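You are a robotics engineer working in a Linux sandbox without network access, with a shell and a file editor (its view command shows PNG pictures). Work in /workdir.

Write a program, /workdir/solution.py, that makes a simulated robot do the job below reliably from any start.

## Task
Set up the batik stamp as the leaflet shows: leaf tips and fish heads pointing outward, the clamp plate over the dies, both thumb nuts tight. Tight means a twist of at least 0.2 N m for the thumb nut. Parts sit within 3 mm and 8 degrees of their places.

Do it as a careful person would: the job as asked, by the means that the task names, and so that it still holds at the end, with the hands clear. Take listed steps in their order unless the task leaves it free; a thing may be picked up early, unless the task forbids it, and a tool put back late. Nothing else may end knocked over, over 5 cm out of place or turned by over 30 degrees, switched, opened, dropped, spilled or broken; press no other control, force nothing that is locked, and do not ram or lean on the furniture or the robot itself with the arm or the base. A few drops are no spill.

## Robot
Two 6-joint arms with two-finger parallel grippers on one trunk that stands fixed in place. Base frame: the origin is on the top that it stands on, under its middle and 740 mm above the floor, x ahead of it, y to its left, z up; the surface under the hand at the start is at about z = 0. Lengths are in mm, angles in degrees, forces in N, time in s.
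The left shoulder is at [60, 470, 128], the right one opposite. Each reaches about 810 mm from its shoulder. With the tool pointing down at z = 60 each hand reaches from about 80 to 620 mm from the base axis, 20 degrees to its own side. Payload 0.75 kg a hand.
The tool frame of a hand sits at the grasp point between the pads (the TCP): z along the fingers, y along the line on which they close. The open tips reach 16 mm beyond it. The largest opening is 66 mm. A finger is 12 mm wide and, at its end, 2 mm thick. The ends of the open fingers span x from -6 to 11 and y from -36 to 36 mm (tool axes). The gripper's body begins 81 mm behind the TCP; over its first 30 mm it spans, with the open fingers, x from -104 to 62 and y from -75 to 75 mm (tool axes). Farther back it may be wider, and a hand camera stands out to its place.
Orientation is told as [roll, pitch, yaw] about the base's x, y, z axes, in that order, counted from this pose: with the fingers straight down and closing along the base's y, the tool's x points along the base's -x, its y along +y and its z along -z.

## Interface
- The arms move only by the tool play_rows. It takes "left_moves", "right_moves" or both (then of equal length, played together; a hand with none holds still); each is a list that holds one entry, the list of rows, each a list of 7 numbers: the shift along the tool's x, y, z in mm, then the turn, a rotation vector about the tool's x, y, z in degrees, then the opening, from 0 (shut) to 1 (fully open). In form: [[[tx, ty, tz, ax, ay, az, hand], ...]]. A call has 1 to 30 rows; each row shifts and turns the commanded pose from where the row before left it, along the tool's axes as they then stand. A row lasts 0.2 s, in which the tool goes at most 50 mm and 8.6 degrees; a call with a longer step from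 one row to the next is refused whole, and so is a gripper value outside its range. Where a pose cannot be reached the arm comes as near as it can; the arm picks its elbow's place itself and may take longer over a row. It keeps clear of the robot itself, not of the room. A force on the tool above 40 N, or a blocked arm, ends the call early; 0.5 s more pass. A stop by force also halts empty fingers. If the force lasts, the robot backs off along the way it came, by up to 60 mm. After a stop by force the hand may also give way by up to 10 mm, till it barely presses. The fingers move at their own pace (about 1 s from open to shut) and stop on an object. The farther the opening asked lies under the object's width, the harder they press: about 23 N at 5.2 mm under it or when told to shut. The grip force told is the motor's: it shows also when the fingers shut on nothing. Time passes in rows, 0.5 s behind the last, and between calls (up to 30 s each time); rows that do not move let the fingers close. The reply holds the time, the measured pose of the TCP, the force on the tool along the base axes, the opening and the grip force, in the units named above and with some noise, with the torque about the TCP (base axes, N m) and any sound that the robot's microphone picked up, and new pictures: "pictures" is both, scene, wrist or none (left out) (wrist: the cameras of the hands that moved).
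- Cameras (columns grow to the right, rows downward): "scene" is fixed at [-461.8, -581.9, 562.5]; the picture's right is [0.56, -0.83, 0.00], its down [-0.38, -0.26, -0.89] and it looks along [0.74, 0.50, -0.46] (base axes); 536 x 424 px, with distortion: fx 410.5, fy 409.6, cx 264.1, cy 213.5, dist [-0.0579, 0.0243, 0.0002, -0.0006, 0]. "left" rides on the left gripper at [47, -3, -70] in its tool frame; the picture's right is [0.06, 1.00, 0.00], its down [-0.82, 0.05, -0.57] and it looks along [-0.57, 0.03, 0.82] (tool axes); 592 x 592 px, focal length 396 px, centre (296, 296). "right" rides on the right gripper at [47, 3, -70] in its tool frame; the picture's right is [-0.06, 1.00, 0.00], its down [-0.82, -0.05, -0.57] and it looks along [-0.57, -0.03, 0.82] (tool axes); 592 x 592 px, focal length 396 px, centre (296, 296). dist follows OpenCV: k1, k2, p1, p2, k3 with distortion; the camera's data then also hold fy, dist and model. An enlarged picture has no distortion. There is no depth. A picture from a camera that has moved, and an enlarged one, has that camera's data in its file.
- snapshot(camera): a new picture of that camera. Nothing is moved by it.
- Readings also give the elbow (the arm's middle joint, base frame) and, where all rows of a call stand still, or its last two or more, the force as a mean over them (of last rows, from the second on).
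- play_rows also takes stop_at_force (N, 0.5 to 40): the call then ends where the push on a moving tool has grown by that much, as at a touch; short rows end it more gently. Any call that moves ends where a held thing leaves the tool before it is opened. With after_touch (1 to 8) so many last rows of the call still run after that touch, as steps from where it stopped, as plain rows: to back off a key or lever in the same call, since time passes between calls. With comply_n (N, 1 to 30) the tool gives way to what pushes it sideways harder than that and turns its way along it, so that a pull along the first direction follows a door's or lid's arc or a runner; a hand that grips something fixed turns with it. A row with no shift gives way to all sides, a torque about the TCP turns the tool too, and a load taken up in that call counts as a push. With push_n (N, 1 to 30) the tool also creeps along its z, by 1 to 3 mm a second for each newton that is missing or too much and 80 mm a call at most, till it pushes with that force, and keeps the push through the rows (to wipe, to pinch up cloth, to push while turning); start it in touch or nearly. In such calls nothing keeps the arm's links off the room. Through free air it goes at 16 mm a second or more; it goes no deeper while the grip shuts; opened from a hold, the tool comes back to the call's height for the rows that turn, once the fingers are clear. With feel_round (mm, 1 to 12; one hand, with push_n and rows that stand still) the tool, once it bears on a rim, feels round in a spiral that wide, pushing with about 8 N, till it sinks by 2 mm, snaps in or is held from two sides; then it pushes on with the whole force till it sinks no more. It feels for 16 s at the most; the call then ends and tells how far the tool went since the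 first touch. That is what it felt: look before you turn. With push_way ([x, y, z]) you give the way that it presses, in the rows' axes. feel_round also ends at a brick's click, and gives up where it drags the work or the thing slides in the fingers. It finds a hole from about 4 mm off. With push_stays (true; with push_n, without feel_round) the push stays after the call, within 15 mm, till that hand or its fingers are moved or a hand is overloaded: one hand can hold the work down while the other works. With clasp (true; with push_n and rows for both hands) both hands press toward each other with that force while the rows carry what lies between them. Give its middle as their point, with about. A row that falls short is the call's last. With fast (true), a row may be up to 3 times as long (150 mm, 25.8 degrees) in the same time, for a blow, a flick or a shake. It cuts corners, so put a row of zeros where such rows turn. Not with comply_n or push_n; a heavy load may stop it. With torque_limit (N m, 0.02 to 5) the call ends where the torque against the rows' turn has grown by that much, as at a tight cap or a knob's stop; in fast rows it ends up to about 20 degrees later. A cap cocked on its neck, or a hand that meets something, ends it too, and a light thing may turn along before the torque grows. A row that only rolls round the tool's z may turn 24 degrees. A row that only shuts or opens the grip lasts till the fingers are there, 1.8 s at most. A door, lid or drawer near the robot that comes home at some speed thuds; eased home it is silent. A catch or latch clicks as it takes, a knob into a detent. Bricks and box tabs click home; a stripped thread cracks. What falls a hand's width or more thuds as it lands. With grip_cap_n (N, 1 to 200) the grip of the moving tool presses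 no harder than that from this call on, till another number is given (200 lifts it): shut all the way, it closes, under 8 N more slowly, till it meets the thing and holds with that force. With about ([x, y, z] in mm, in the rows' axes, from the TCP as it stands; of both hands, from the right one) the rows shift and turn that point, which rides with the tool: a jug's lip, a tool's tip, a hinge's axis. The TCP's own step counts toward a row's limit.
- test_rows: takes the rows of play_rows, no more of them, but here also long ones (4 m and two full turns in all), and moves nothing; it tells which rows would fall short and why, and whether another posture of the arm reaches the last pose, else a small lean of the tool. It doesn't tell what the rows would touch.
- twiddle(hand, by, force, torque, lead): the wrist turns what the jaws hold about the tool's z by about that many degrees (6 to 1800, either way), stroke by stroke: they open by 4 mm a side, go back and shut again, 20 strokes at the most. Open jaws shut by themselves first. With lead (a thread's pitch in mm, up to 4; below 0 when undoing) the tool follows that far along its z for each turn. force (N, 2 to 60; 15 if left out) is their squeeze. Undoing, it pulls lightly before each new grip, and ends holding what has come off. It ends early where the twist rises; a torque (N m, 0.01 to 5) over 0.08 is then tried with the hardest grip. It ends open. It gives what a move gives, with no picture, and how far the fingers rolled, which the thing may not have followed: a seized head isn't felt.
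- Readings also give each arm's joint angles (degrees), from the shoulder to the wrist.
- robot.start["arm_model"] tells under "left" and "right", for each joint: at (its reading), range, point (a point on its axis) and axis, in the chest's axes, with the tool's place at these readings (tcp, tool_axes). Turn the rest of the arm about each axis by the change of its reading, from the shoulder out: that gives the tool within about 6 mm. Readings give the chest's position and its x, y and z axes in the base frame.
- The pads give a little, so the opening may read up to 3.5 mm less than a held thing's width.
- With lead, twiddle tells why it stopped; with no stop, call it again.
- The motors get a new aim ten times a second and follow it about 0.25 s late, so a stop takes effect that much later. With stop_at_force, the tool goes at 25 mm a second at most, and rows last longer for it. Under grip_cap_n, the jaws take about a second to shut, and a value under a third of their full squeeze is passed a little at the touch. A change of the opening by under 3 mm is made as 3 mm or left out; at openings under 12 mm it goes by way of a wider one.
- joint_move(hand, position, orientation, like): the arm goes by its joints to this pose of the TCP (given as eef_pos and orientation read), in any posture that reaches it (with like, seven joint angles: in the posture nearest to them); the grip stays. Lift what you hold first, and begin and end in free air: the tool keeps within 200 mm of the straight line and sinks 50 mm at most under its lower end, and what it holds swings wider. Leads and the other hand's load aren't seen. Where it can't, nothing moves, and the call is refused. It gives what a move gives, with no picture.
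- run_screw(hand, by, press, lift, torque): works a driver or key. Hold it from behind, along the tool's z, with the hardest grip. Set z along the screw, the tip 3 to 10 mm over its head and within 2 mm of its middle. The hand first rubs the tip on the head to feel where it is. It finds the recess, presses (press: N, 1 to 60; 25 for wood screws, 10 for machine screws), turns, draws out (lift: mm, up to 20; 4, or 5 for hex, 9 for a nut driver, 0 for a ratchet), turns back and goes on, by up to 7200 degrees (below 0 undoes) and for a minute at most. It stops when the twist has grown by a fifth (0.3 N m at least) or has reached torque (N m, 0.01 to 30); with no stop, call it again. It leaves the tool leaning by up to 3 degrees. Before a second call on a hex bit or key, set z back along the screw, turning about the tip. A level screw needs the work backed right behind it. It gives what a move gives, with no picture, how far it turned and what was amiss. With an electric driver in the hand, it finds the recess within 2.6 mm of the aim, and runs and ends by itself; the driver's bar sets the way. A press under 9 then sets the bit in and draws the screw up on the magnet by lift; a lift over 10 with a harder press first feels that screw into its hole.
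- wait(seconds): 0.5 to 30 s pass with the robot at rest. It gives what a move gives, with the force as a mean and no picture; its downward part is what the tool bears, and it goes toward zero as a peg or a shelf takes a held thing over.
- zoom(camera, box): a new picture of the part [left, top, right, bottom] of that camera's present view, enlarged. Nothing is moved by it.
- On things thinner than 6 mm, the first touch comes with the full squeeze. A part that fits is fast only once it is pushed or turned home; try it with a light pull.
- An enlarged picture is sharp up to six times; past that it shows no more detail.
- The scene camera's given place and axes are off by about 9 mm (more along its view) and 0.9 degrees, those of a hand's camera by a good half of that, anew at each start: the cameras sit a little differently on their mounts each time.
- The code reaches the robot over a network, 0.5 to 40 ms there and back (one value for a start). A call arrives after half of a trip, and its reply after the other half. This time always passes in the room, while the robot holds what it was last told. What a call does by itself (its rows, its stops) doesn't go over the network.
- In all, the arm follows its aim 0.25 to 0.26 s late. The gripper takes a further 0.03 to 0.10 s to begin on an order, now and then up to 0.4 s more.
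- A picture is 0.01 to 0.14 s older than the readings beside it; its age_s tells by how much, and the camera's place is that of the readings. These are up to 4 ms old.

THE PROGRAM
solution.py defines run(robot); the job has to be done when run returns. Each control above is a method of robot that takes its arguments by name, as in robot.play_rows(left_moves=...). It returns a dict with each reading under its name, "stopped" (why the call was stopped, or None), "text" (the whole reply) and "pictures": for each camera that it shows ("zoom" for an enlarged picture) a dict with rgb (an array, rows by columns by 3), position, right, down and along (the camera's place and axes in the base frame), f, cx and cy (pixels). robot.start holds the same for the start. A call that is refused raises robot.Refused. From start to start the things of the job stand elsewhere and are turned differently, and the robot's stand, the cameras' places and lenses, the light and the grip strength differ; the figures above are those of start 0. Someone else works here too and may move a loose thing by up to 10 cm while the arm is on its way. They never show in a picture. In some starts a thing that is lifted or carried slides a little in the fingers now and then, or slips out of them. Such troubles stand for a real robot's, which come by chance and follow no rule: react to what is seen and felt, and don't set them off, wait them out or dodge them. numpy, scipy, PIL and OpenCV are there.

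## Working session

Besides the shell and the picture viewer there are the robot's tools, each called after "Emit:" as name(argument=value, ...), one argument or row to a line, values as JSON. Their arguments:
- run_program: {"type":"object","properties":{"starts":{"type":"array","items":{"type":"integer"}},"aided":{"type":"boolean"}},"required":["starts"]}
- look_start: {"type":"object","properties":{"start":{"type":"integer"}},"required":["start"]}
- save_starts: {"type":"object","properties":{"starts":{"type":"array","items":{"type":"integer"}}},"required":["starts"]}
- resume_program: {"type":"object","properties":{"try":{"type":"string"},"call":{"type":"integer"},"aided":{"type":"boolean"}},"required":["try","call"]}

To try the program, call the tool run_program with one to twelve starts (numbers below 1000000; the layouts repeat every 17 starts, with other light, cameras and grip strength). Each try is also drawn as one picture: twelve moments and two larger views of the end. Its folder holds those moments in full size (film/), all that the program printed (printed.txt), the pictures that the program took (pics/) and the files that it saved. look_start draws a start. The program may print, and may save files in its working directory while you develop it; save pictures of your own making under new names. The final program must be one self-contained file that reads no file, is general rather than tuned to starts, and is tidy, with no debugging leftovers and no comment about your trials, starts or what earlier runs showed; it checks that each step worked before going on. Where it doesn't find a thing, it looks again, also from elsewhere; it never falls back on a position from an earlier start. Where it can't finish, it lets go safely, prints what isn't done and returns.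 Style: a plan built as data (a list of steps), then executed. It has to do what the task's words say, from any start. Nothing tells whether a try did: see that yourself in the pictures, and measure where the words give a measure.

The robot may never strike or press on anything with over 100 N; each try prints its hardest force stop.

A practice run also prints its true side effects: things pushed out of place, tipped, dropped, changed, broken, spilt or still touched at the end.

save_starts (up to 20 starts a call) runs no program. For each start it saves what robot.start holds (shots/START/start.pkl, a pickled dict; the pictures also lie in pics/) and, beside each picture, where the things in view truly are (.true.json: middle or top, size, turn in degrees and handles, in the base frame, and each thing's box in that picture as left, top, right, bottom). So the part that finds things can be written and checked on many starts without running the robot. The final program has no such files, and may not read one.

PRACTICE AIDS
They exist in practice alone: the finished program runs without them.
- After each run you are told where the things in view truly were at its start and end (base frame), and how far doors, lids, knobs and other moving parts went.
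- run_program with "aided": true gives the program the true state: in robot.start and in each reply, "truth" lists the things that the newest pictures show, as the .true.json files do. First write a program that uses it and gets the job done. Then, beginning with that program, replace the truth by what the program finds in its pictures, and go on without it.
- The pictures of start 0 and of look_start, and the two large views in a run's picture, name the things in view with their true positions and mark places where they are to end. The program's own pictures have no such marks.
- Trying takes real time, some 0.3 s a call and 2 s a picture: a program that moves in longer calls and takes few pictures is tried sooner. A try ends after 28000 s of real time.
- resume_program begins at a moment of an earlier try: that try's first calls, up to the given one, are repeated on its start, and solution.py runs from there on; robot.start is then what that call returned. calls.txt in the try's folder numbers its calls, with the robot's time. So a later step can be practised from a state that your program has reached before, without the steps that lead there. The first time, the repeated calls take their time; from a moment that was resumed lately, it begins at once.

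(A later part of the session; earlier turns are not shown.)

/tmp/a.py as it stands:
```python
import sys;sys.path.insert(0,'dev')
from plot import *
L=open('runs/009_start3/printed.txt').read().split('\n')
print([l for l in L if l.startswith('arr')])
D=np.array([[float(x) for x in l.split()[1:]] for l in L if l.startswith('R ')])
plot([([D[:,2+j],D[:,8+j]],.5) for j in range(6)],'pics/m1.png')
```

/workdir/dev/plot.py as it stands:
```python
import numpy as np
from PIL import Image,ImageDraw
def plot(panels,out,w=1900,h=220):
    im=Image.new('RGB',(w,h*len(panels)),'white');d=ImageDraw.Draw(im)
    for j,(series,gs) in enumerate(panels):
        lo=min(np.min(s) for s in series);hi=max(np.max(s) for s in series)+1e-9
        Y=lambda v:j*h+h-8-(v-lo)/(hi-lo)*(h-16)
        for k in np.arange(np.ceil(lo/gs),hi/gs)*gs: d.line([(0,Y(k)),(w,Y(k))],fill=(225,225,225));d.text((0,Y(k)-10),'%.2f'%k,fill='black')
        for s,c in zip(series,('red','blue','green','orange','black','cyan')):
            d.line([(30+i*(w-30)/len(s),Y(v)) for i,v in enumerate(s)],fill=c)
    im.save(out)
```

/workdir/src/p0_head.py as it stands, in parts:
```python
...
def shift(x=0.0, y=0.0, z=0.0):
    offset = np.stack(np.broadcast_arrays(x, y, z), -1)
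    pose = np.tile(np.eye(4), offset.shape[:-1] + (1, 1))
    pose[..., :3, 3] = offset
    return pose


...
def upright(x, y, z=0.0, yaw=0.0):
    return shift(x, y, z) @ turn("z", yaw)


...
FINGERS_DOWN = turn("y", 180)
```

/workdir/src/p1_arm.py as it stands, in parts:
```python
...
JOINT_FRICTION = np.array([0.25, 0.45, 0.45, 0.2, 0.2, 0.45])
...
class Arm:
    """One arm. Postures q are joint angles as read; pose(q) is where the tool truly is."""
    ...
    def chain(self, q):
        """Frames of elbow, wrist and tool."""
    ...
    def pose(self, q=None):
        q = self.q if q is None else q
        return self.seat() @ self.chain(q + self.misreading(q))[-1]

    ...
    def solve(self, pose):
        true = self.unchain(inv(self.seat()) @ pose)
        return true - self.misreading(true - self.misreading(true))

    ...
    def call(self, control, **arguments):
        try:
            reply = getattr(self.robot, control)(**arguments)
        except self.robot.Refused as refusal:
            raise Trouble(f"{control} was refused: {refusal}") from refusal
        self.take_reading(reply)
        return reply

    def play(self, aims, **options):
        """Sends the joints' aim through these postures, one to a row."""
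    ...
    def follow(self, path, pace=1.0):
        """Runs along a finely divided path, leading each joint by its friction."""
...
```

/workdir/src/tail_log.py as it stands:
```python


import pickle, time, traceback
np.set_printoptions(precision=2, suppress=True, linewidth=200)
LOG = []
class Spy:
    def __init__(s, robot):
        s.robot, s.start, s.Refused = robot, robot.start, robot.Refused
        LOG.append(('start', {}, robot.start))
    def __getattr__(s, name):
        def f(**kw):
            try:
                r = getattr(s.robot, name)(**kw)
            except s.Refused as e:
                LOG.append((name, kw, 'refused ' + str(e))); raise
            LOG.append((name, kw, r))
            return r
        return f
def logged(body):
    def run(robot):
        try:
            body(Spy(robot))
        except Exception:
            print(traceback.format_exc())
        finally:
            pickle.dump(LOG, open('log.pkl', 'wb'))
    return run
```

View /workdir/pics/m1.png

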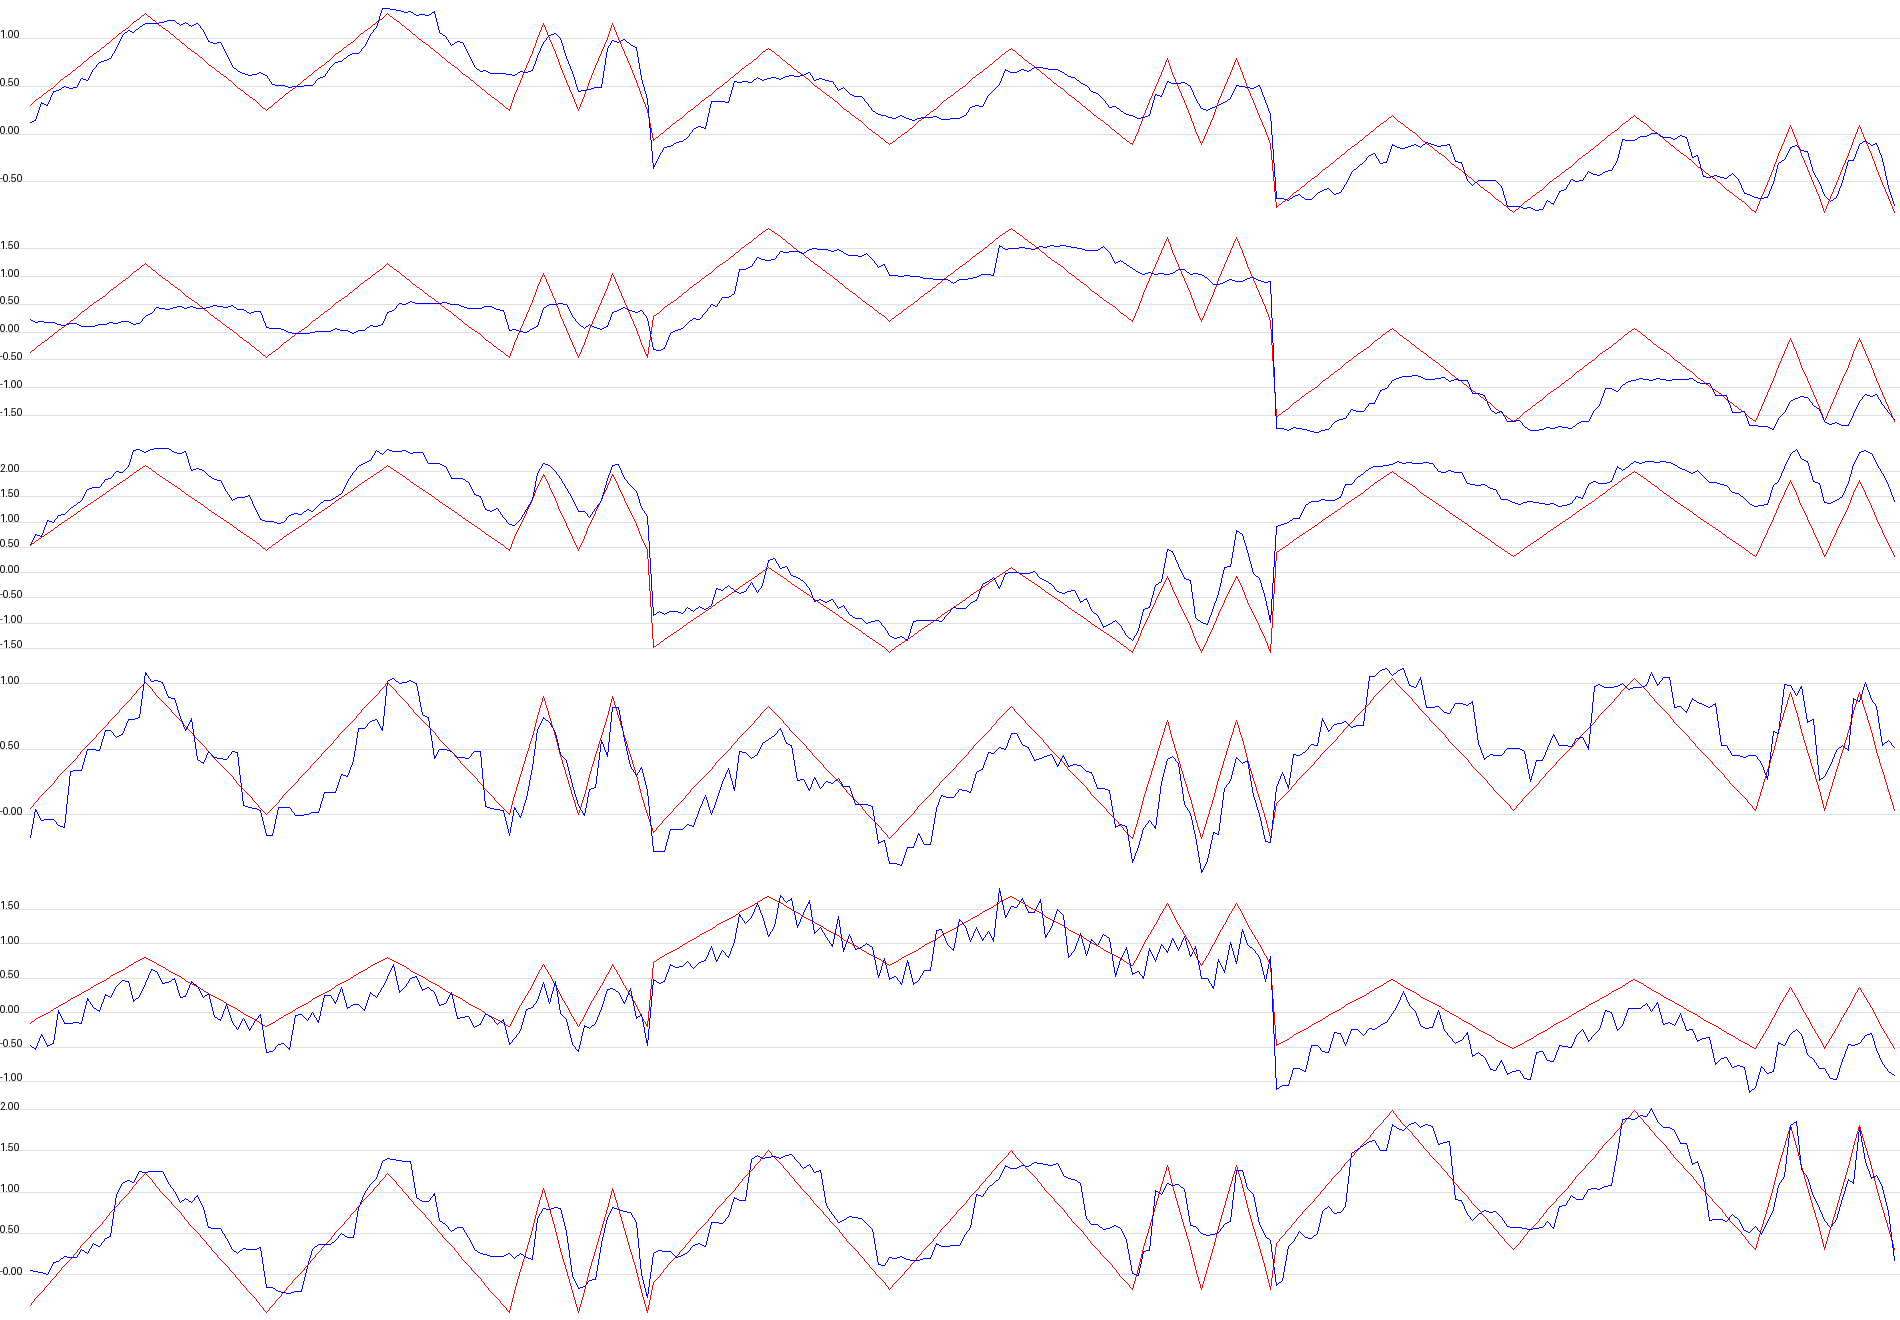

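```bash
cd /workdir; cat > src/t_ctrl.py <<'E'
def camera_pose(p):
    T=shift(*p['position']);T[:3,:3]=Rotation.from_matrix(np.transpose([p['right'],p['down'],p['along']])).as_matrix();return T
def sync(A,q):
    T=A.chain(q)[-1];o=Rotation.from_matrix((T@FINGERS_DOWN)[:3,:3]).as_euler('xyz',degrees=True)
    t=A.reply['clock'];r=A.call('joint_move',hand=A.side,position=T[:3,3].tolist(),orientation=o.tolist());A.aim=q.copy();print('sync',r['clock']-t,A.aim-A.q,r['text'][-200:])
def probe(robot):
    A=Arm(robot,'right');L=Arm(robot,'left')
    sync(L,L.q);sync(A,A.q)
    L.follow(np.linspace(L.q,L.solve(upright(300,420,280)@FINGERS_DOWN),30))
    for x,y,yaw in ((250,-60,60),(260,-10,150),(240,-200,-40)):
        g=A.solve(upright(x,y,140,yaw)@FINGERS_DOWN)
        A.follow(np.linspace(A.q,g,40))
        print('arrive',A.q-g,A.aim-A.q,A.way)
        def st(d,rows=1):
            A.play(np.linspace(A.aim,A.aim+d,rows+1)[1:]);print('R',0,0,*np.round(A.aim-g,3),*np.round(A.q-g,3),*A.force)
        for k in range(8): st(np.zeros(6))
        for j,s,n in ((1,.3,8),(0,.15,7),(2,.2,7),(4,.2,5),(3,.2,5)):
            for way in (1,-1):
                for k in range(n): st(np.eye(6)[j]*s*way)
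        for k in range(4): st(np.zeros(6))
        sync(A,A.aim)
run=logged(probe)
E
cat src/p0_head.py src/p1_arm.py src/tail_log.py src/t_ctrl.py > solution.py
```

```text
(no output)
```

Emit:
run_program(
  starts=[3],
  aided=true,
)

```text
start 3: the program ran to its end; ended at 178 s after 237 calls; force stops 0; side effects: none; picture: runs/010_start3/film.png
truly, at the start (base frame, mm): flower die middle [122.0, 93.0, 14.0], turned 111.0 degrees; leaf die middle [361.0, -26.0, 14.0], turned -21.0 degrees; fish die middle [319.0, 105.0, 14.0], turned -77.0 degrees; leaf die middle [12.0, 127.0, 14.0], turned 46.0 degrees; fish die middle [342.0, 269.0, 14.0], turned -35.0 degrees; leaf die middle [367.0, 174.0, 14.0], turned -80.0 degrees; fish die middle [92.0, 322.0, 14.0], turned -116.0 degrees; clamp plate middle [277.0, -416.0, 15.0], turned -70.0 degrees; thumb nut middle [293.0, -151.0, 7.0], turned 84.0 degrees; thumb nut middle [373.0, -130.0, 7.0], turned 102.0 degrees; stamp block middle [175.0, -100.0, 45.0], turned -90.0 degrees; star die middle [202.0, 94.0, 14.0], turned -50.0 degrees; leaflet middle [523.0, -53.0, 133.0], turned -89.0 degrees; star die middle [200.0, 236.0, 14.0], turned -80.0 degrees
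truly, at the end (base frame, mm): flower die middle [122.0, 93.0, 14.0], turned 111.0 degrees; leaf die middle [361.0, -26.0, 14.0], turned -21.0 degrees; fish die middle [319.0, 105.0, 14.0], turned -77.0 degrees; leaf die middle [12.0, 127.0, 14.0], turned 46.0 degrees; fish die middle [342.0, 269.0, 14.0], turned -35.0 degrees; leaf die middle [367.0, 174.0, 14.0], turned -80.0 degrees; fish die middle [92.0, 322.0, 14.0], turned -116.0 degrees; clamp plate middle [277.0, -416.0, 15.0], turned -70.0 degrees; thumb nut middle [293.0, -151.0, 7.0], turned 84.0 degrees; thumb nut middle [373.0, -130.0, 7.0], turned 102.0 degrees; stamp block middle [175.0, -100.0, 45.0], turned -90.0 degrees; plate rest middle [277.0, -416.0, 6.0], turned -70.0 degrees; leaflet middle [523.0, -53.0, 133.0], turned -89.0 degrees; star die middle [202.0, 94.0, 14.0], turned -50.0 degrees; star die middle [200.0, 236.0, 14.0], turned -80.0 degrees
41 -0.247 0.393 0.984 -0.548 -0.928 0.347 -0.274 0.11 0.933 -0.7 -0.1 -3.3
R 0 0 -0.563 -1.768 -0.441 -0.247 0.593 0.984 -0.59 -0.957 0.398 -0.117 0.472 0.745 -1.0 0.1 -3.9
R 0 0 -0.563 -1.768 -0.441 -0.247 0.793 0.984 -0.589 -0.963 0.384 -0.117 0.491 0.845 -1.6 0.3 -2.9
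R 0 0 -0.563 -1.768 -0.441 -0.247 0.993 0.984 -0.613 -0.972 0.376 -0.273 0.931 0.768 -2.5 -3.3 -2.8
R 0 0 -0.563 -1.768 -0.441 -0.247 0.793 0.984 -0.596 -0.915 0.273 -0.26 1.076 0.781 -2.9 -2.4 -3.2
R 0 0 -0.563 -1.768 -0.441 -0.247 0.593 0.984 -0.632 -0.971 0.314 -0.221 0.582 0.733 0.8 1.2 -2.3
R 0 0 -0.563 -1.768 -0.441 -0.247 0.393 0.984 -0.636 -0.952 0.272 -0.22 0.604 0.728 -1.3 -3.4 -2.6
R 0 0 -0.563 -1.768 -0.441 -0.247 0.193 0.984 -0.58 -0.954 0.257 -0.285 0.126 0.804 0.6 2.3 -1.6
R 0 0 -0.563 -1.768 -0.441 -0.247 -0.007 0.984 -0.629 -0.99 0.278 -0.194 0.029 0.728 -0.6 0.1 -2.1
R 0 0 -0.563 -1.768 -0.441 -0.047 -0.007 0.984 -0.619 -0.98 0.247 -0.194 0.051 0.738 -1.0 -1.3 -1.5
R 0 0 -0.563 -1.768 -0.441 0.153 -0.007 0.984 -0.515 -0.997 0.226 -0.195 0.089 0.842 0.2 -0.6 -2.8
R 0 0 -0.563 -1.768 -0.441 0.353 -0.007 0.984 -0.512 -1.001 0.232 0.312 -0.075 0.797 1.3 3.5 -1.7
R 0 0 -0.563 -1.768 -0.441 0.553 -0.007 0.984 -0.512 -1.007 0.219 0.312 -0.056 0.797 0.7 0.9 0.3
R 0 0 -0.563 -1.768 -0.441 0.753 -0.007 0.984 -0.487 -1.007 0.199 0.311 -0.036 0.822 0.0 0.0 -2.6
R 0 0 -0.563 -1.768 -0.441 0.553 -0.007 0.984 -0.502 -1.046 0.202 0.426 0.086 0.975 0.1 0.4 -1.4
R 0 0 -0.563 -1.768 -0.441 0.353 -0.007 0.984 -0.502 -1.073 0.255 0.503 -0.151 0.952 0.0 0.5 -0.7
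R 0 0 -0.563 -1.768 -0.441 0.153 -0.007 0.984 -0.538 -1.041 0.198 0.297 -0.1 0.876 1.8 2.3 -0.9
R 0 0 -0.563 -1.768 -0.441 -0.047 -0.007 0.984 -0.544 -1.027 0.184 0.284 -0.199 0.874 0.9 2.5 -0.1
R 0 0 -0.563 -1.768 -0.441 -0.247 -0.007 0.984 -0.544 -1.027 0.184 0.284 -0.199 0.874 0.8 1.8 0.7
R 0 0 -0.563 -1.768 -0.441 -0.247 -0.007 0.984 -0.554 -1.048 0.187 0.284 -0.181 0.864 1.0 2.0 -0.2
R 0 0 -0.563 -1.768 -0.441 -0.247 -0.007 0.984 -0.554 -1.048 0.187 0.284 -0.181 0.864 1.4 2.6 0.1
R 0 0 -0.563 -1.768 -0.441 -0.247 -0.007 0.984 -0.569 -1.038 0.176 0.285 -0.18 0.849 -0.5 1.6 -0.3
R 0 0 -0.563 -1.768 -0.441 -0.247 -0.007 0.984 -0.569 -1.038 0.176 0.285 -0.18 0.849 0.8 1.1 -0.6
sync 0.700000000000017 [-0.04 -0.67 -0.66 -0.34  0.03  0.03] 0.0
right_joint angles: [55.8, -5.0, 0.0, 111.9, 0.2, 72.2, 97.1]
right_elbow: [78.8, -443.1, 432.1]
chest position: [-0.0, -0.1, 128.0]
chest axes: [[1.0, 0.0, 0.0], [0.0, 1.0, 0.0], [0.0, 0.0, 1.0]]
```

```bash
cd /workdir; sed -i 's/009_start3/010_start3/; s/startswith(.arr.)/startswith(("arr","sync"))/' /tmp/a.py; python3 /tmp/a.py
```

```text
['sync 0.8 [ 0.09 -0.18 -0.19  0.02  0.01  0.09] .1', 'sync 1.5 [-0.04 -0.31 -1.25  0.02  0.22 -0.02] .1', 'arrive [-0.06  1.31 -0.96  0.06  0.35 -0.17] [ 0.27 -2.07  0.17 -0.04 -0.33 -0.29] [ 1. -1.  1.  0. -1. -1.]', 'sync 0.7999999999999972 [-0.08 -1.05 -0.77 -0.01 -0.12  0.05]  0.1', 'arrive [-0.34  0.29 -0.7  -0.01  0.31  0.46] [ 0.26 -0.44 -0.97 -0.   -0.03 -0.41] [ 1.  1. -1.  0.  1. -1.]', 'sync 0.7999999999999972 [-0.06 -0.87 -1.34 -0.25  0.39  0.08] .0', 'arrive [-0.41 -0.57 -0.31 -0.21 -0.    0.36] [-0.16 -1.2  -0.13 -0.03 -0.    0.63] [-1. -1.  1.  0. -1.  1.]', 'sync 0.700000000000017 [-0.04 -0.67 -0.66 -0.34  0.03  0.03] 0.0']
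```

View /workdir/pics/m1.png

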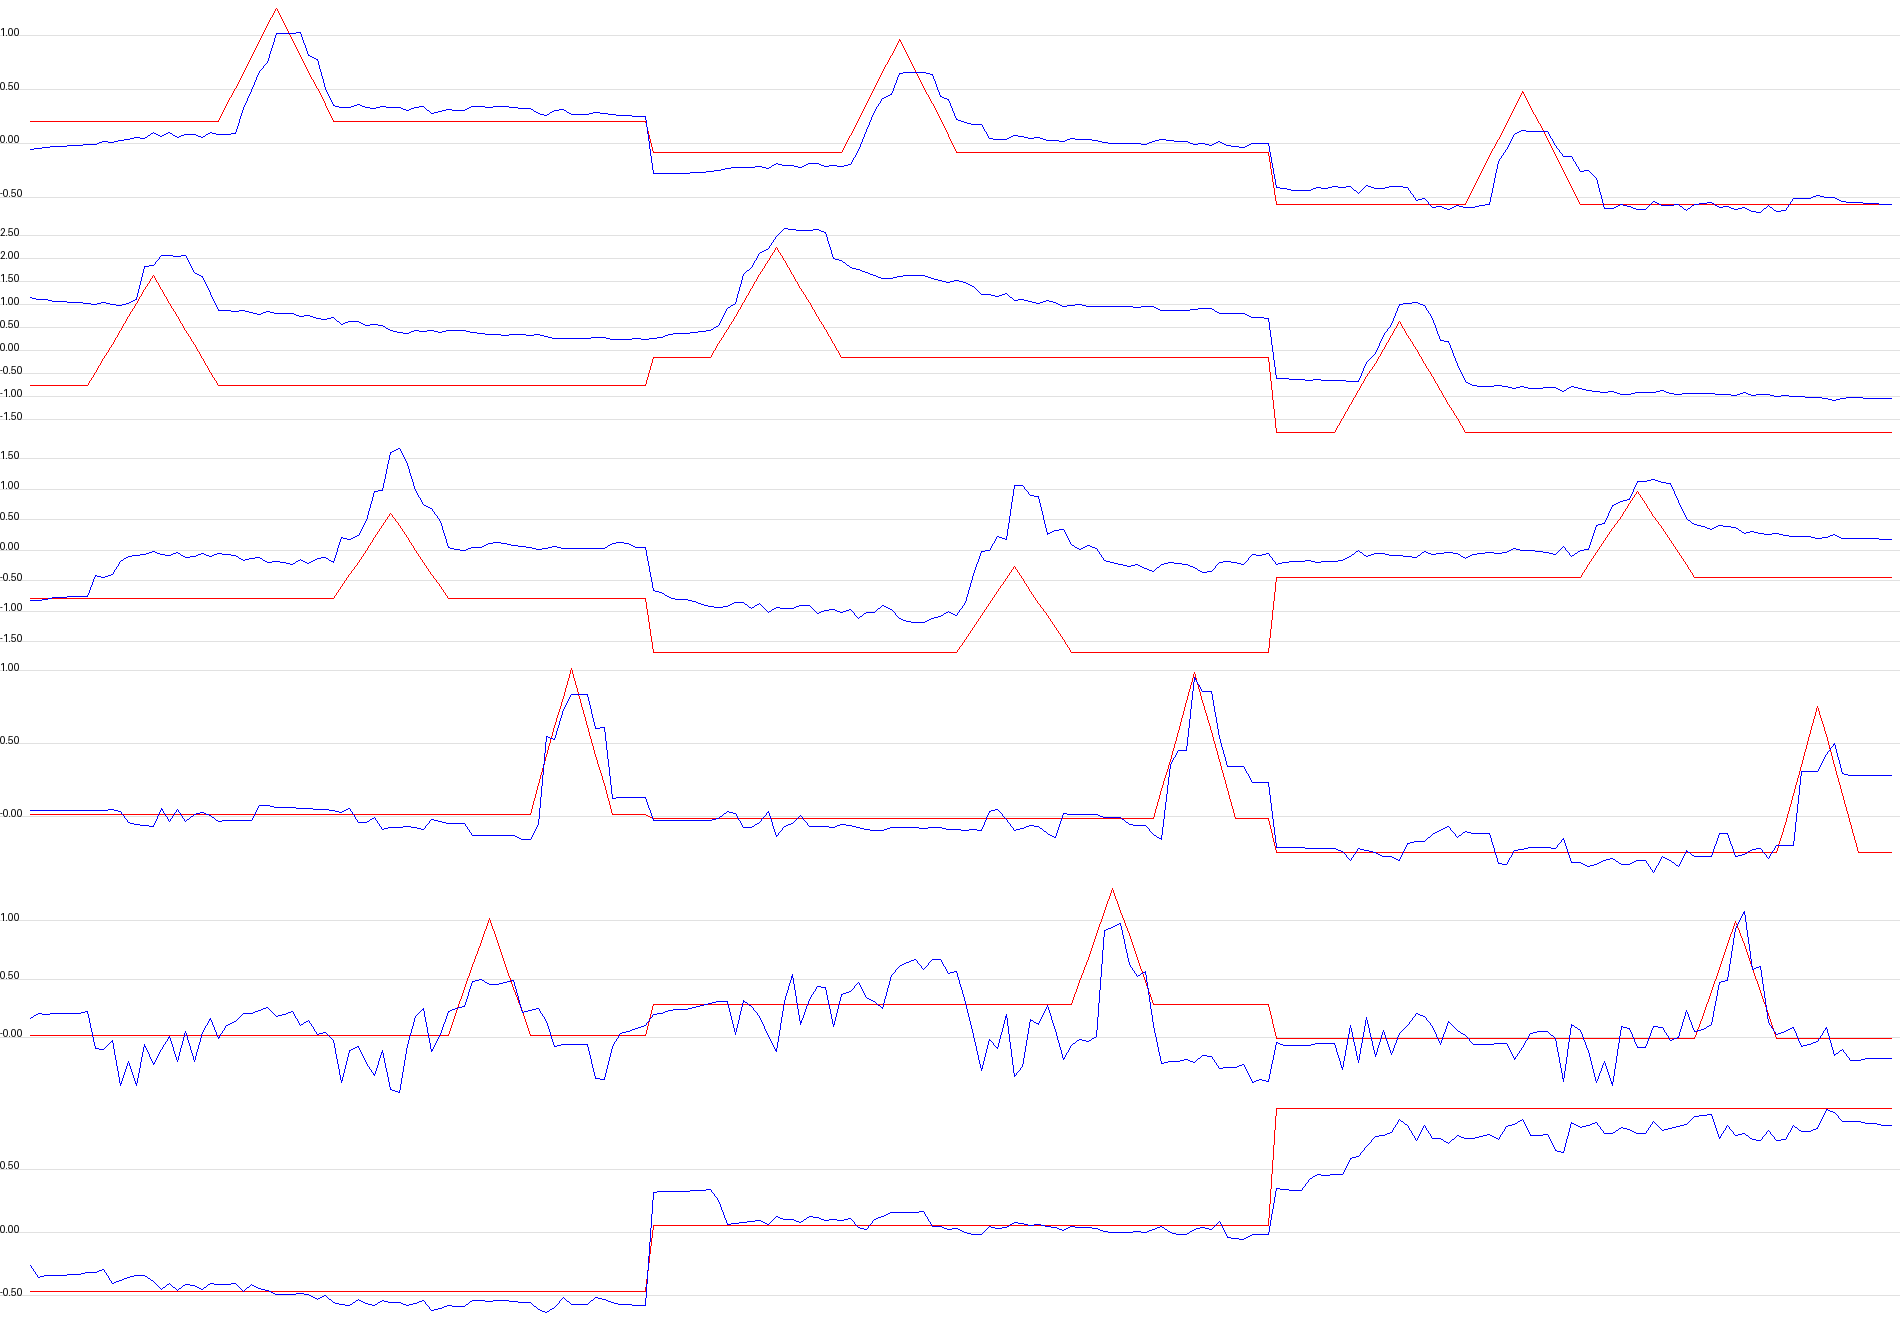

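```bash
cd /workdir; cat > src/t_ctrl.py <<'E'
def camera_pose(p):
    T=shift(*p['position']);T[:3,:3]=Rotation.from_matrix(np.transpose([p['right'],p['down'],p['along']])).as_matrix();return T
def sync(A,q):
    T=A.chain(q)[-1];o=Rotation.from_matrix((T@FINGERS_DOWN)[:3,:3]).as_euler('xyz',degrees=True)
    A.call('joint_move',hand=A.side,position=T[:3,3].tolist(),orientation=o.tolist());A.aim=q.copy()
def sag(q):
    a,b=np.sin(np.radians(q[1])),np.sin(np.radians(q[1]+q[2]))
    return np.array([0,.7*a+.75*b,.9*b,0,0,0])
def probe(robot):
    A=Arm(robot,'right');L=Arm(robot,'left')
    sync(L,L.q);sync(A,A.q)
    L.follow(np.linspace(L.q,L.solve(upright(300,420,280)@FINGERS_DOWN),30))
    rng=np.random.default_rng(1)
    H=JOINT_FRICTION
    for n in range(28):
        x,y,yaw=rng.uniform(190,300),rng.uniform(-170,10),rng.uniform(-40,150)
        g=A.solve(upright(x,y,135,yaw)@FINGERS_DOWN);mode=n%4
        A.play(np.linspace(A.aim,g-sag(g),int(max(abs(g-A.aim).max()/5,4))+2)[1:])
        def rep(k):
            print('S',mode,k,*np.round(A.q-g,3),*np.round(A.aim-g,3),*np.round(A.pose()[:3,3]-A.pose(g)[:3,3],2),*np.round(g,1))
        rep(0);c=g-sag(g)
        for k in range(1,6):
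            if mode==0: sw=np.repeat([(-1)**i*(1-i/7) for i in range(7)],2)*2.0
            if mode==1: sw=np.array([(-1)**i*(1-i/14) for i in range(14)])*3.0
            if mode==2: sw=np.array([(-1)**i*1. for i in range(12)]+[.5,-.25])*1.2
            if mode<3:
                if k>1: c=c+(g-A.q)*(1,1,.6,.5,.4,.4)[k]*np.array([1,1,1,.7,.4,1])
                A.play(c+np.r_[sw,0][:,None]*H)
            else:
                e=g-A.q;c=c+.3*e
                kick=np.clip(e/(.3*H),-1,1)*H*.9
                A.play(np.array([c+kick*.6,c+kick,c+kick,c+kick,c]))
            rep(k)
        d=np.array([0,1.2,0,0,0,0]);A.play(np.linspace(A.aim,A.aim+d,5)[1:]);g=g+np.array([0,A.q[1]-g[1],0,0,0,0]);rep(9)
run=logged(probe)
E
cat src/p0_head.py src/p1_arm.py src/tail_log.py src/t_ctrl.py > solution.py
cat > /tmp/a.py <<'E'
import numpy as np,glob,sys
np.set_printoptions(precision=2,suppress=True,linewidth=170)
for f in sorted(glob.glob(f'runs/{sys.argv[1]}_*/printed.txt')):
    D=np.array([[float(x) for x in l.split()[1:]] for l in open(f) if l.startswith('S ')]);print(f,len(D))
    for m in sorted(set(D[:,0])):
        for k in sorted(set(D[:,1])):
            d=D[(D[:,0]==m)&(D[:,1]==k)]
            if len(d): print(int(m),int(k),'rms q',np.sqrt((d[:,2:8]**2).mean(0)),'xy %.2f z %.2f'%(np.sqrt((d[:,14:16]**2).sum(1).mean()),np.sqrt((d[:,16]**2).mean())),'lag',(d[:,8:14]-d[:,2:8]).mean(0))
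E
```

```text
(no output)
```

Emit:
run_program(
  starts=[3,6,9],
  aided=true,
)

```text
start 3: the program ran to its end; ended at 536 s after 199 calls; force stops 0; side effects: none; picture: runs/011_start3/film.png
truly, at the start (base frame, mm): flower die middle [122.0, 93.0, 14.0], turned 111.0 degrees; leaf die middle [361.0, -26.0, 14.0], turned -21.0 degrees; fish die middle [319.0, 105.0, 14.0], turned -77.0 degrees; leaf die middle [12.0, 127.0, 14.0], turned 46.0 degrees; fish die middle [342.0, 269.0, 14.0], turned -35.0 degrees; leaf die middle [367.0, 174.0, 14.0], turned -80.0 degrees; fish die middle [92.0, 322.0, 14.0], turned -116.0 degrees; clamp plate middle [277.0, -416.0, 15.0], turned -70.0 degrees; thumb nut middle [293.0, -151.0, 7.0], turned 84.0 degrees; thumb nut middle [373.0, -130.0, 7.0], turned 102.0 degrees; stamp block middle [175.0, -100.0, 45.0], turned -90.0 degrees; star die middle [202.0, 94.0, 14.0], turned -50.0 degrees; leaflet middle [523.0, -53.0, 133.0], turned -89.0 degrees; star die middle [200.0, 236.0, 14.0], turned -80.0 degrees
truly, at the end (base frame, mm): flower die middle [122.0, 93.0, 14.0], turned 111.0 degrees; leaf die middle [361.0, -26.0, 14.0], turned -21.0 degrees; fish die middle [319.0, 105.0, 14.0], turned -77.0 degrees; leaf die middle [12.0, 127.0, 14.0], turned 46.0 degrees; fish die middle [342.0, 269.0, 14.0], turned -35.0 degrees; leaf die middle [367.0, 174.0, 14.0], turned -80.0 degrees; fish die middle [92.0, 322.0, 14.0], turned -116.0 degrees; clamp plate middle [277.0, -416.0, 15.0], turned -70.0 degrees; thumb nut middle [373.0, -130.0, 7.0], turned 102.0 degrees; stamp block middle [175.0, -100.0, 45.0], turned -90.0 degrees; star die middle [202.0, 94.0, 14.0], turned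 -50.0 degrees; star die middle [200.0, 236.0, 14.0], turned -80.0 degrees; leaflet middle [523.0, -53.0, 133.0], turned -89.0 degrees; plate rest middle [277.0, -416.0, 6.0], turned -70.0 degrees
0.0 -1.073 -0.881 0.0 0.0 0.0 -3.79 0.28 1.4 72.5 28.9 72.8 0.0 78.3 -62.1
S 1 2 0.077 -0.249 -0.016 -0.186 0.135 0.041 -0.373 -0.963 -0.884 0.133 -0.056 -0.367 -0.09 -0.42 2.0 72.5 28.9 72.8 0.0 78.3 -62.1
S 1 3 0.018 -0.269 0.072 -0.006 -0.027 0.146 -0.412 -0.838 -0.876 0.198 -0.083 -0.388 -0.19 -0.22 1.7 72.5 28.9 72.8 0.0 78.3 -62.1
S 1 4 0.048 -0.071 0.185 -0.138 -0.156 -0.097 -0.419 -0.731 -0.905 0.2 -0.079 -0.446 0.01 -0.32 -0.4 72.5 28.9 72.8 0.0 78.3 -62.1
S 1 5 0.15 -0.052 -0.058 -0.09 0.157 0.195 -0.438 -0.703 -0.978 0.239 -0.054 -0.407 -0.89 -0.02 0.7 72.5 28.9 72.8 0.0 78.3 -62.1
S 1 9 0.148 0.0 -0.091 -0.048 -0.2 0.185 -0.438 0.294 -0.978 0.239 -0.054 -0.407 -0.6 1.36 0.47 72.5 29.1 72.8 0.0 78.3 -62.1
S 2 0 0.591 -1.525 0.923 -0.271 -0.36 -0.024 0.0 -1.23 -0.899 0.0 0.0 0.0 -4.95 -0.39 8.7 64.3 43.4 49.5 0.0 87.1 -21.2
S 2 1 0.537 -1.117 0.254 -0.346 0.089 0.222 0.0 -1.23 -0.899 0.0 0.0 0.0 -3.85 0.21 8.6 64.3 43.4 49.5 0.0 87.1 -21.2
S 2 2 0.277 -0.391 0.091 -0.187 0.228 0.153 -0.322 -0.56 -1.051 0.145 -0.021 -0.133 -2.15 -0.29 3.0 64.3 43.4 49.5 0.0 87.1 -21.2
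S 2 3 0.139 -0.009 -0.271 -0.115 0.022 0.213 -0.461 -0.364 -1.096 0.211 -0.067 -0.21 -0.35 1.21 1.5 64.3 43.4 49.5 0.0 87.1 -21.2
S 2 4 0.069 0.025 -0.081 -0.115 -0.203 0.042 -0.516 -0.361 -0.988 0.243 -0.07 -0.295 0.25 1.01 0.2 64.3 43.4 49.5 0.0 87.1 -21.2
S 2 5 0.1 0.071 0.052 -0.072 0.064 0.071 -0.544 -0.371 -0.956 0.275 -0.038 -0.312 -0.75 -0.09 -0.9 64.3 43.4 49.5 0.0 87.1 -21.2
S 2 9 0.091 0.0 0.212 0.064 -0.206 0.056 -0.544 0.167 -0.956 0.275 -0.038 -0.312 -0.97 0.36 -1.11 64.3 44.1 49.5 0.0 87.1 -21.2
S 3 0 0.257 0.593 -0.896 -0.225 0.328 -0.09 0.0 -1.129 -0.889 0.0 0.0 0.0 -0.31 3.07 -0.2 70.3 33.7 65.5 -0.0 80.8 70.1
S 3 1 0.304 -0.11 -0.02 -0.219 -0.159 0.457 -0.077 -1.306 -0.62 0.067 -0.098 0.027 -1.41 1.17 1.0 70.3 33.7 65.5 -0.0 80.8 70.1
S 3 2 0.302 -0.159 0.017 0.0 0.141 0.02 -0.168 -1.273 -0.614 0.133 -0.051 -0.11 -2.51 0.27 1.2 70.3 33.7 65.5 -0.0 80.8 70.1
S 3 3 0.315 -0.156 0.014 -0.156 -0.019 0.158 -0.259 -1.226 -0.619 0.133 -0.093 -0.116 -1.91 0.67 1.2 70.3 33.7 65.5 -0.0 80.8 70.1
S 3 4 0.064 -0.19 0.144 0.061 0.174 -0.027 -0.354 -1.179 -0.623 0.18 -0.087 -0.163 -1.11 -0.93 0.8 70.3 33.7 65.5 -0.0 80.8 70.1
S 3 5 0.103 -0.203 0.088 0.007 -0.201 0.22 -0.373 -1.122 -0.666 0.162 -0.14 -0.155 -0.71 0.57 1.2 70.3 33.7 65.5 -0.0 80.8 70.1
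S 3 9 0.127 0.0 0.183 -0.034 -0.182 0.251 -0.373 -0.015 -0.666 0.162 -0.14 -0.155 -0.91 0.16 -0.94 70.3 33.8 65.5 -0.0 80.8 70.1

start 6: the program ran to its end; ended at 542 s after 199 calls; force stops 0; side effects: none; picture: runs/011_start6/film.png
truly, at the start (base frame, mm): flower die middle [152.0, 177.0, 14.0], turned 53.0 degrees; leaf die middle [214.0, 317.0, 14.0], turned -168.0 degrees; fish die middle [430.0, 60.0, 14.0], turned 6.0 degrees; leaf die middle [218.0, 200.0, 14.0], turned -87.0 degrees; fish die middle [413.0, 390.0, 14.0], turned 6.0 degrees; leaf die middle [443.0, 249.0, 14.0], turned 53.0 degrees; clamp plate middle [321.0, -324.0, 15.0], turned -93.0 degrees; thumb nut middle [184.0, -346.0, 7.0], turned 178.0 degrees; thumb nut middle [405.0, -113.0, 7.0], turned -59.0 degrees; star die middle [302.0, 194.0, 14.0], turned -50.0 degrees; star die middle [300.0, 336.0, 14.0], turned -80.0 degrees; stamp block middle [275.0, 0.0, 45.0], turned -90.0 degrees; plate rest middle [321.0, -324.0, 6.0], turned -93.0 degrees
truly, at the end (base frame, mm): fish die middle [430.0, 60.0, 14.0], turned 6.0 degrees; leaf die middle [218.0, 200.0, 14.0], turned -87.0 degrees; fish die middle [413.0, 390.0, 14.0], turned 6.0 degrees; leaf die middle [443.0, 249.0, 14.0], turned 53.0 degrees; fish die middle [40.0, 194.0, 14.0], turned 37.0 degrees; clamp plate middle [321.0, -324.0, 15.0], turned -93.0 degrees; thumb nut middle [184.0, -346.0, 7.0], turned 178.0 degrees; thumb nut middle [405.0, -113.0, 7.0], turned -59.0 degrees; stamp block middle [275.0, 0.0, 45.0], turned -90.0 degrees; star die middle [302.0, 194.0, 14.0], turned -50.0 degrees; star die middle [300.0, 336.0, 14.0], turned -80.0 degrees; plate rest middle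 [321.0, -324.0, 6.0], turned -93.0 degrees; leaflet middle [635.0, -52.0, 133.0], turned -85.0 degrees
.0 -1.073 -0.881 0.0 0.0 0.0 -4.29 -2.72 2.2 72.5 29.0 72.8 0.0 78.3 -62.1
S 1 2 -0.022 -0.563 0.651 0.175 -0.405 0.069 -0.22 -0.592 -1.345 -0.058 -0.017 -0.159 -0.89 -1.42 1.0 72.5 29.0 72.8 0.0 78.3 -62.1
S 1 3 0.033 -0.078 0.078 0.09 -0.047 0.041 -0.209 -0.31 -1.67 -0.119 0.064 -0.194 -0.59 -0.02 0.2 72.5 29.0 72.8 0.0 78.3 -62.1
S 1 4 0.123 -0.018 0.086 0.132 -0.25 0.123 -0.222 -0.279 -1.702 -0.145 0.072 -0.21 -1.19 0.88 -0.3 72.5 29.0 72.8 0.0 78.3 -62.1
S 1 5 0.035 -0.116 0.233 0.176 -0.435 -0.075 -0.271 -0.272 -1.736 -0.182 0.112 -0.259 -0.69 0.68 -0.3 72.5 29.0 72.8 0.0 78.3 -62.1
S 1 9 0.031 0.0 0.054 0.148 -0.074 -0.073 -0.271 0.419 -1.736 -0.182 0.112 -0.259 -0.71 0.23 -0.27 72.5 29.5 72.8 0.0 78.3 -62.1
S 2 0 0.533 -1.774 1.795 0.145 -0.394 -0.008 0.0 -1.23 -0.899 0.0 0.0 0.0 -7.15 -2.89 6.3 64.3 43.4 49.5 0.0 87.1 -21.2
S 2 1 0.349 -1.492 1.266 0.157 -0.463 0.209 0.0 -1.23 -0.899 0.0 0.0 0.0 -4.75 -1.49 6.6 64.3 43.4 49.5 0.0 87.1 -21.2
S 2 2 0.192 -0.58 0.91 0.144 -0.703 0.051 -0.21 -0.335 -1.658 -0.066 0.111 -0.125 -2.45 0.01 0.4 64.3 43.4 49.5 0.0 87.1 -21.2
S 2 3 0.013 -0.519 0.54 -0.005 -0.559 -0.119 -0.306 -0.045 -2.113 -0.116 0.252 -0.151 -0.15 -0.09 1.8 64.3 43.4 49.5 0.0 87.1 -21.2
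S 2 4 0.026 -0.278 0.302 -0.005 -0.563 -0.105 -0.311 0.163 -2.329 -0.115 0.341 -0.104 0.15 0.81 0.9 64.3 43.4 49.5 0.0 87.1 -21.2
S 2 5 -0.035 -0.233 0.437 0.088 -0.706 -0.073 -0.321 0.274 -2.45 -0.114 0.431 -0.061 0.35 0.71 -0.2 64.3 43.4 49.5 0.0 87.1 -21.2
S 2 9 -0.064 0.0 0.2 0.187 -0.549 -0.108 -0.321 1.052 -2.45 -0.114 0.431 -0.061 0.43 1.07 -1.05 64.3 43.9 49.5 0.0 87.1 -21.2
S 3 0 -0.118 -0.372 0.739 0.25 -0.169 -0.441 0.0 -1.129 -0.888 0.0 0.0 0.0 -0.81 -2.53 -0.8 70.3 33.7 65.5 -0.0 80.8 70.1
S 3 1 0.134 -0.398 0.742 0.156 -0.181 0.026 0.035 -1.017 -1.11 -0.075 0.051 0.132 -2.41 -1.93 -0.6 70.3 33.7 65.5 -0.0 80.8 70.1
S 3 2 0.14 -0.377 0.67 0.122 -0.037 0.038 -0.005 -0.898 -1.333 -0.122 0.105 0.124 -2.41 -2.13 -0.4 70.3 33.7 65.5 -0.0 80.8 70.1
S 3 3 0.165 -0.414 0.535 -0.035 -0.026 -0.011 -0.047 -0.785 -1.534 -0.158 0.116 0.113 -1.91 -1.73 0.6 70.3 33.7 65.5 -0.0 80.8 70.1
S 3 4 0.138 -0.404 0.421 0.095 0.017 0.041 -0.096 -0.66 -1.694 -0.148 0.124 0.116 -2.01 -1.33 1.1 70.3 33.7 65.5 -0.0 80.8 70.1
S 3 5 0.11 -0.451 0.437 0.034 -0.08 0.022 -0.138 -0.539 -1.82 -0.177 0.119 0.104 -1.51 -1.23 1.4 70.3 33.7 65.5 -0.0 80.8 70.1
S 3 9 0.109 0.0 0.424 0.164 -0.493 0.0 -0.138 0.746 -1.82 -0.177 0.119 0.104 -1.41 0.38 -2.19 70.3 33.6 65.5 -0.0 80.8 70.1

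start 9: the program ran to its end; ended at 541 s after 199 calls; force stops 0; side effects: none; picture: runs/011_start9/film.png
truly, at the start (base frame, mm): flower die middle [431.0, -58.0, 14.0], turned -118.0 degrees; leaf die middle [151.0, 156.0, 14.0], turned 128.0 degrees; fish die middle [372.0, 229.0, 14.0], turned 4.0 degrees; leaf die middle [113.0, 233.0, 14.0], turned -170.0 degrees; fish die middle [291.0, 336.0, 14.0], turned -167.0 degrees; leaf die middle [284.0, 162.0, 14.0], turned 93.0 degrees; clamp plate middle [329.0, -403.0, 15.0], turned -89.0 degrees; thumb nut middle [120.0, -210.0, 7.0], turned 160.0 degrees; thumb nut middle [433.0, -225.0, 7.0], turned -105.0 degrees; stamp block middle [275.0, -100.0, 45.0], turned -90.0 degrees; star die middle [300.0, 236.0, 14.0], turned -80.0 degrees; star die middle [302.0, 94.0, 14.0], turned -50.0 degrees; leaflet middle [612.0, -154.0, 133.0], turned -96.0 degrees; plate rest middle [329.0, -403.0, 6.0], turned -89.0 degrees
truly, at the end (base frame, mm): flower die middle [431.0, -58.0, 14.0], turned -118.0 degrees; leaf die middle [151.0, 156.0, 14.0], turned 128.0 degrees; fish die middle [372.0, 229.0, 14.0], turned 4.0 degrees; leaf die middle [113.0, 233.0, 14.0], turned -170.0 degrees; fish die middle [291.0, 336.0, 14.0], turned -167.0 degrees; leaf die middle [284.0, 162.0, 14.0], turned 93.0 degrees; fish die middle [450.0, 42.0, 14.0], turned 117.0 degrees; clamp plate middle [329.0, -403.0, 15.0], turned -89.0 degrees; thumb nut middle [120.0, -210.0, 7.0], turned 160.0 degrees; thumb nut middle [433.0, -225.0, 7.0], turned -105.0 degrees; stamp block middle [275.0, -100.0, 45.0], turned -90.0 degrees; star die middle [302.0, 94.0, 14.0], turned -50.0 degrees; star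 die middle [300.0, 236.0, 14.0], turned -80.0 degrees; plate rest middle [329.0, -403.0, 6.0], turned -89.0 degrees; leaflet middle [612.0, -154.0, 133.0], turned -96.0 degrees
.047 0.221 -0.588 0.0 -1.073 -0.881 0.0 0.0 0.0 0.41 -4.92 4.4 72.5 28.9 72.8 0.0 78.2 -62.1
S 1 2 0.016 -0.656 0.32 -0.142 0.07 -0.129 0.134 -0.408 -1.36 0.02 -0.053 0.353 -0.19 -1.82 3.4 72.5 28.9 72.8 0.0 78.2 -62.1
S 1 3 -0.005 -0.179 0.249 -0.133 0.111 0.049 0.126 -0.08 -1.52 0.069 -0.067 0.417 0.01 -1.62 0.1 72.5 28.9 72.8 0.0 78.2 -62.1
S 1 4 -0.008 -0.167 0.075 0.09 0.045 -0.199 0.129 -0.008 -1.62 0.107 -0.085 0.398 -0.39 -0.42 0.9 72.5 28.9 72.8 0.0 78.2 -62.1
S 1 5 -0.083 -0.207 0.077 0.005 0.353 -0.057 0.132 0.058 -1.65 0.081 -0.092 0.477 0.11 -1.72 1.2 72.5 28.9 72.8 0.0 78.2 -62.1
S 1 9 -0.071 0.0 0.06 0.01 0.011 -0.046 0.132 0.883 -1.65 0.081 -0.092 0.477 0.4 -0.46 -0.31 72.5 29.3 72.8 0.0 78.2 -62.1
S 2 0 0.029 -2.469 2.195 -0.196 -0.564 -1.19 0.0 -1.23 -0.899 0.0 0.0 0.0 -2.55 -6.29 10.3 64.3 43.4 49.6 0.0 87.0 -21.2
S 2 1 -0.117 -1.761 1.392 -0.056 -0.299 -0.645 0.0 -1.23 -0.899 0.0 0.0 0.0 -0.85 -4.59 8.3 64.3 43.4 49.6 0.0 87.0 -21.2
S 2 2 -0.172 -0.727 0.433 -0.096 -0.281 -0.298 0.07 -0.173 -1.734 0.023 0.072 0.387 1.35 -1.49 4.2 64.3 43.4 49.6 0.0 87.0 -21.2
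S 2 3 -0.176 -0.266 0.146 -0.077 -0.233 -0.204 0.156 0.191 -1.951 0.057 0.128 0.536 1.75 -0.59 1.6 64.3 43.4 49.6 0.0 87.0 -21.2
S 2 4 -0.154 -0.046 -0.132 -0.057 0.048 -0.083 0.227 0.297 -2.009 0.079 0.165 0.618 1.55 -0.39 1.1 64.3 43.4 49.6 0.0 87.0 -21.2
S 2 5 -0.131 -0.037 -0.032 0.093 0.106 -0.068 0.288 0.315 -1.956 0.094 0.157 0.651 0.65 -0.59 0.5 64.3 43.4 49.6 0.0 87.0 -21.2
S 2 9 -0.118 0.0 -0.104 0.042 -0.095 -0.052 0.288 0.87 -1.956 0.094 0.157 0.651 1.13 0.27 0.54 64.3 44.0 49.6 0.0 87.0 -21.2
S 3 0 -0.569 -0.529 0.327 -0.073 0.389 -1.039 0.0 -1.128 -0.888 0.0 0.0 0.0 3.59 -4.33 2.6 70.3 33.6 65.6 -0.0 80.8 70.0
S 3 1 -0.294 -0.573 0.338 0.285 0.338 -0.22 0.171 -0.969 -0.986 0.022 -0.117 0.312 0.39 -3.03 2.9 70.3 33.6 65.6 -0.0 80.8 70.0
S 3 2 -0.07 -0.607 0.141 -0.182 0.082 -0.024 0.259 -0.797 -1.088 -0.064 -0.218 0.378 0.79 -1.33 4.2 70.3 33.6 65.6 -0.0 80.8 70.0
S 3 3 0.074 -0.604 0.154 -0.181 0.065 -0.08 0.28 -0.615 -1.13 -0.009 -0.243 0.385 -0.31 -0.93 4.1 70.3 33.6 65.6 -0.0 80.8 70.0
S 3 4 0.052 -0.589 0.131 0.009 0.142 -0.032 0.257 -0.434 -1.176 0.045 -0.262 0.409 -0.81 -0.93 4.1 70.3 33.6 65.6 -0.0 80.8 70.0
S 3 5 0.071 -0.542 0.154 0.009 0.072 -0.112 0.242 -0.257 -1.216 0.042 -0.305 0.419 -0.91 -0.73 3.6 70.3 33.6 65.6 -0.0 80.8 70.0
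S 3 9 0.052 0.0 0.478 -0.018 0.063 -0.128 0.242 0.851 -1.216 0.042 -0.305 0.419 -1.11 -2.04 -2.45 70.3 33.7 65.6 -0.0 80.8 70.0
```

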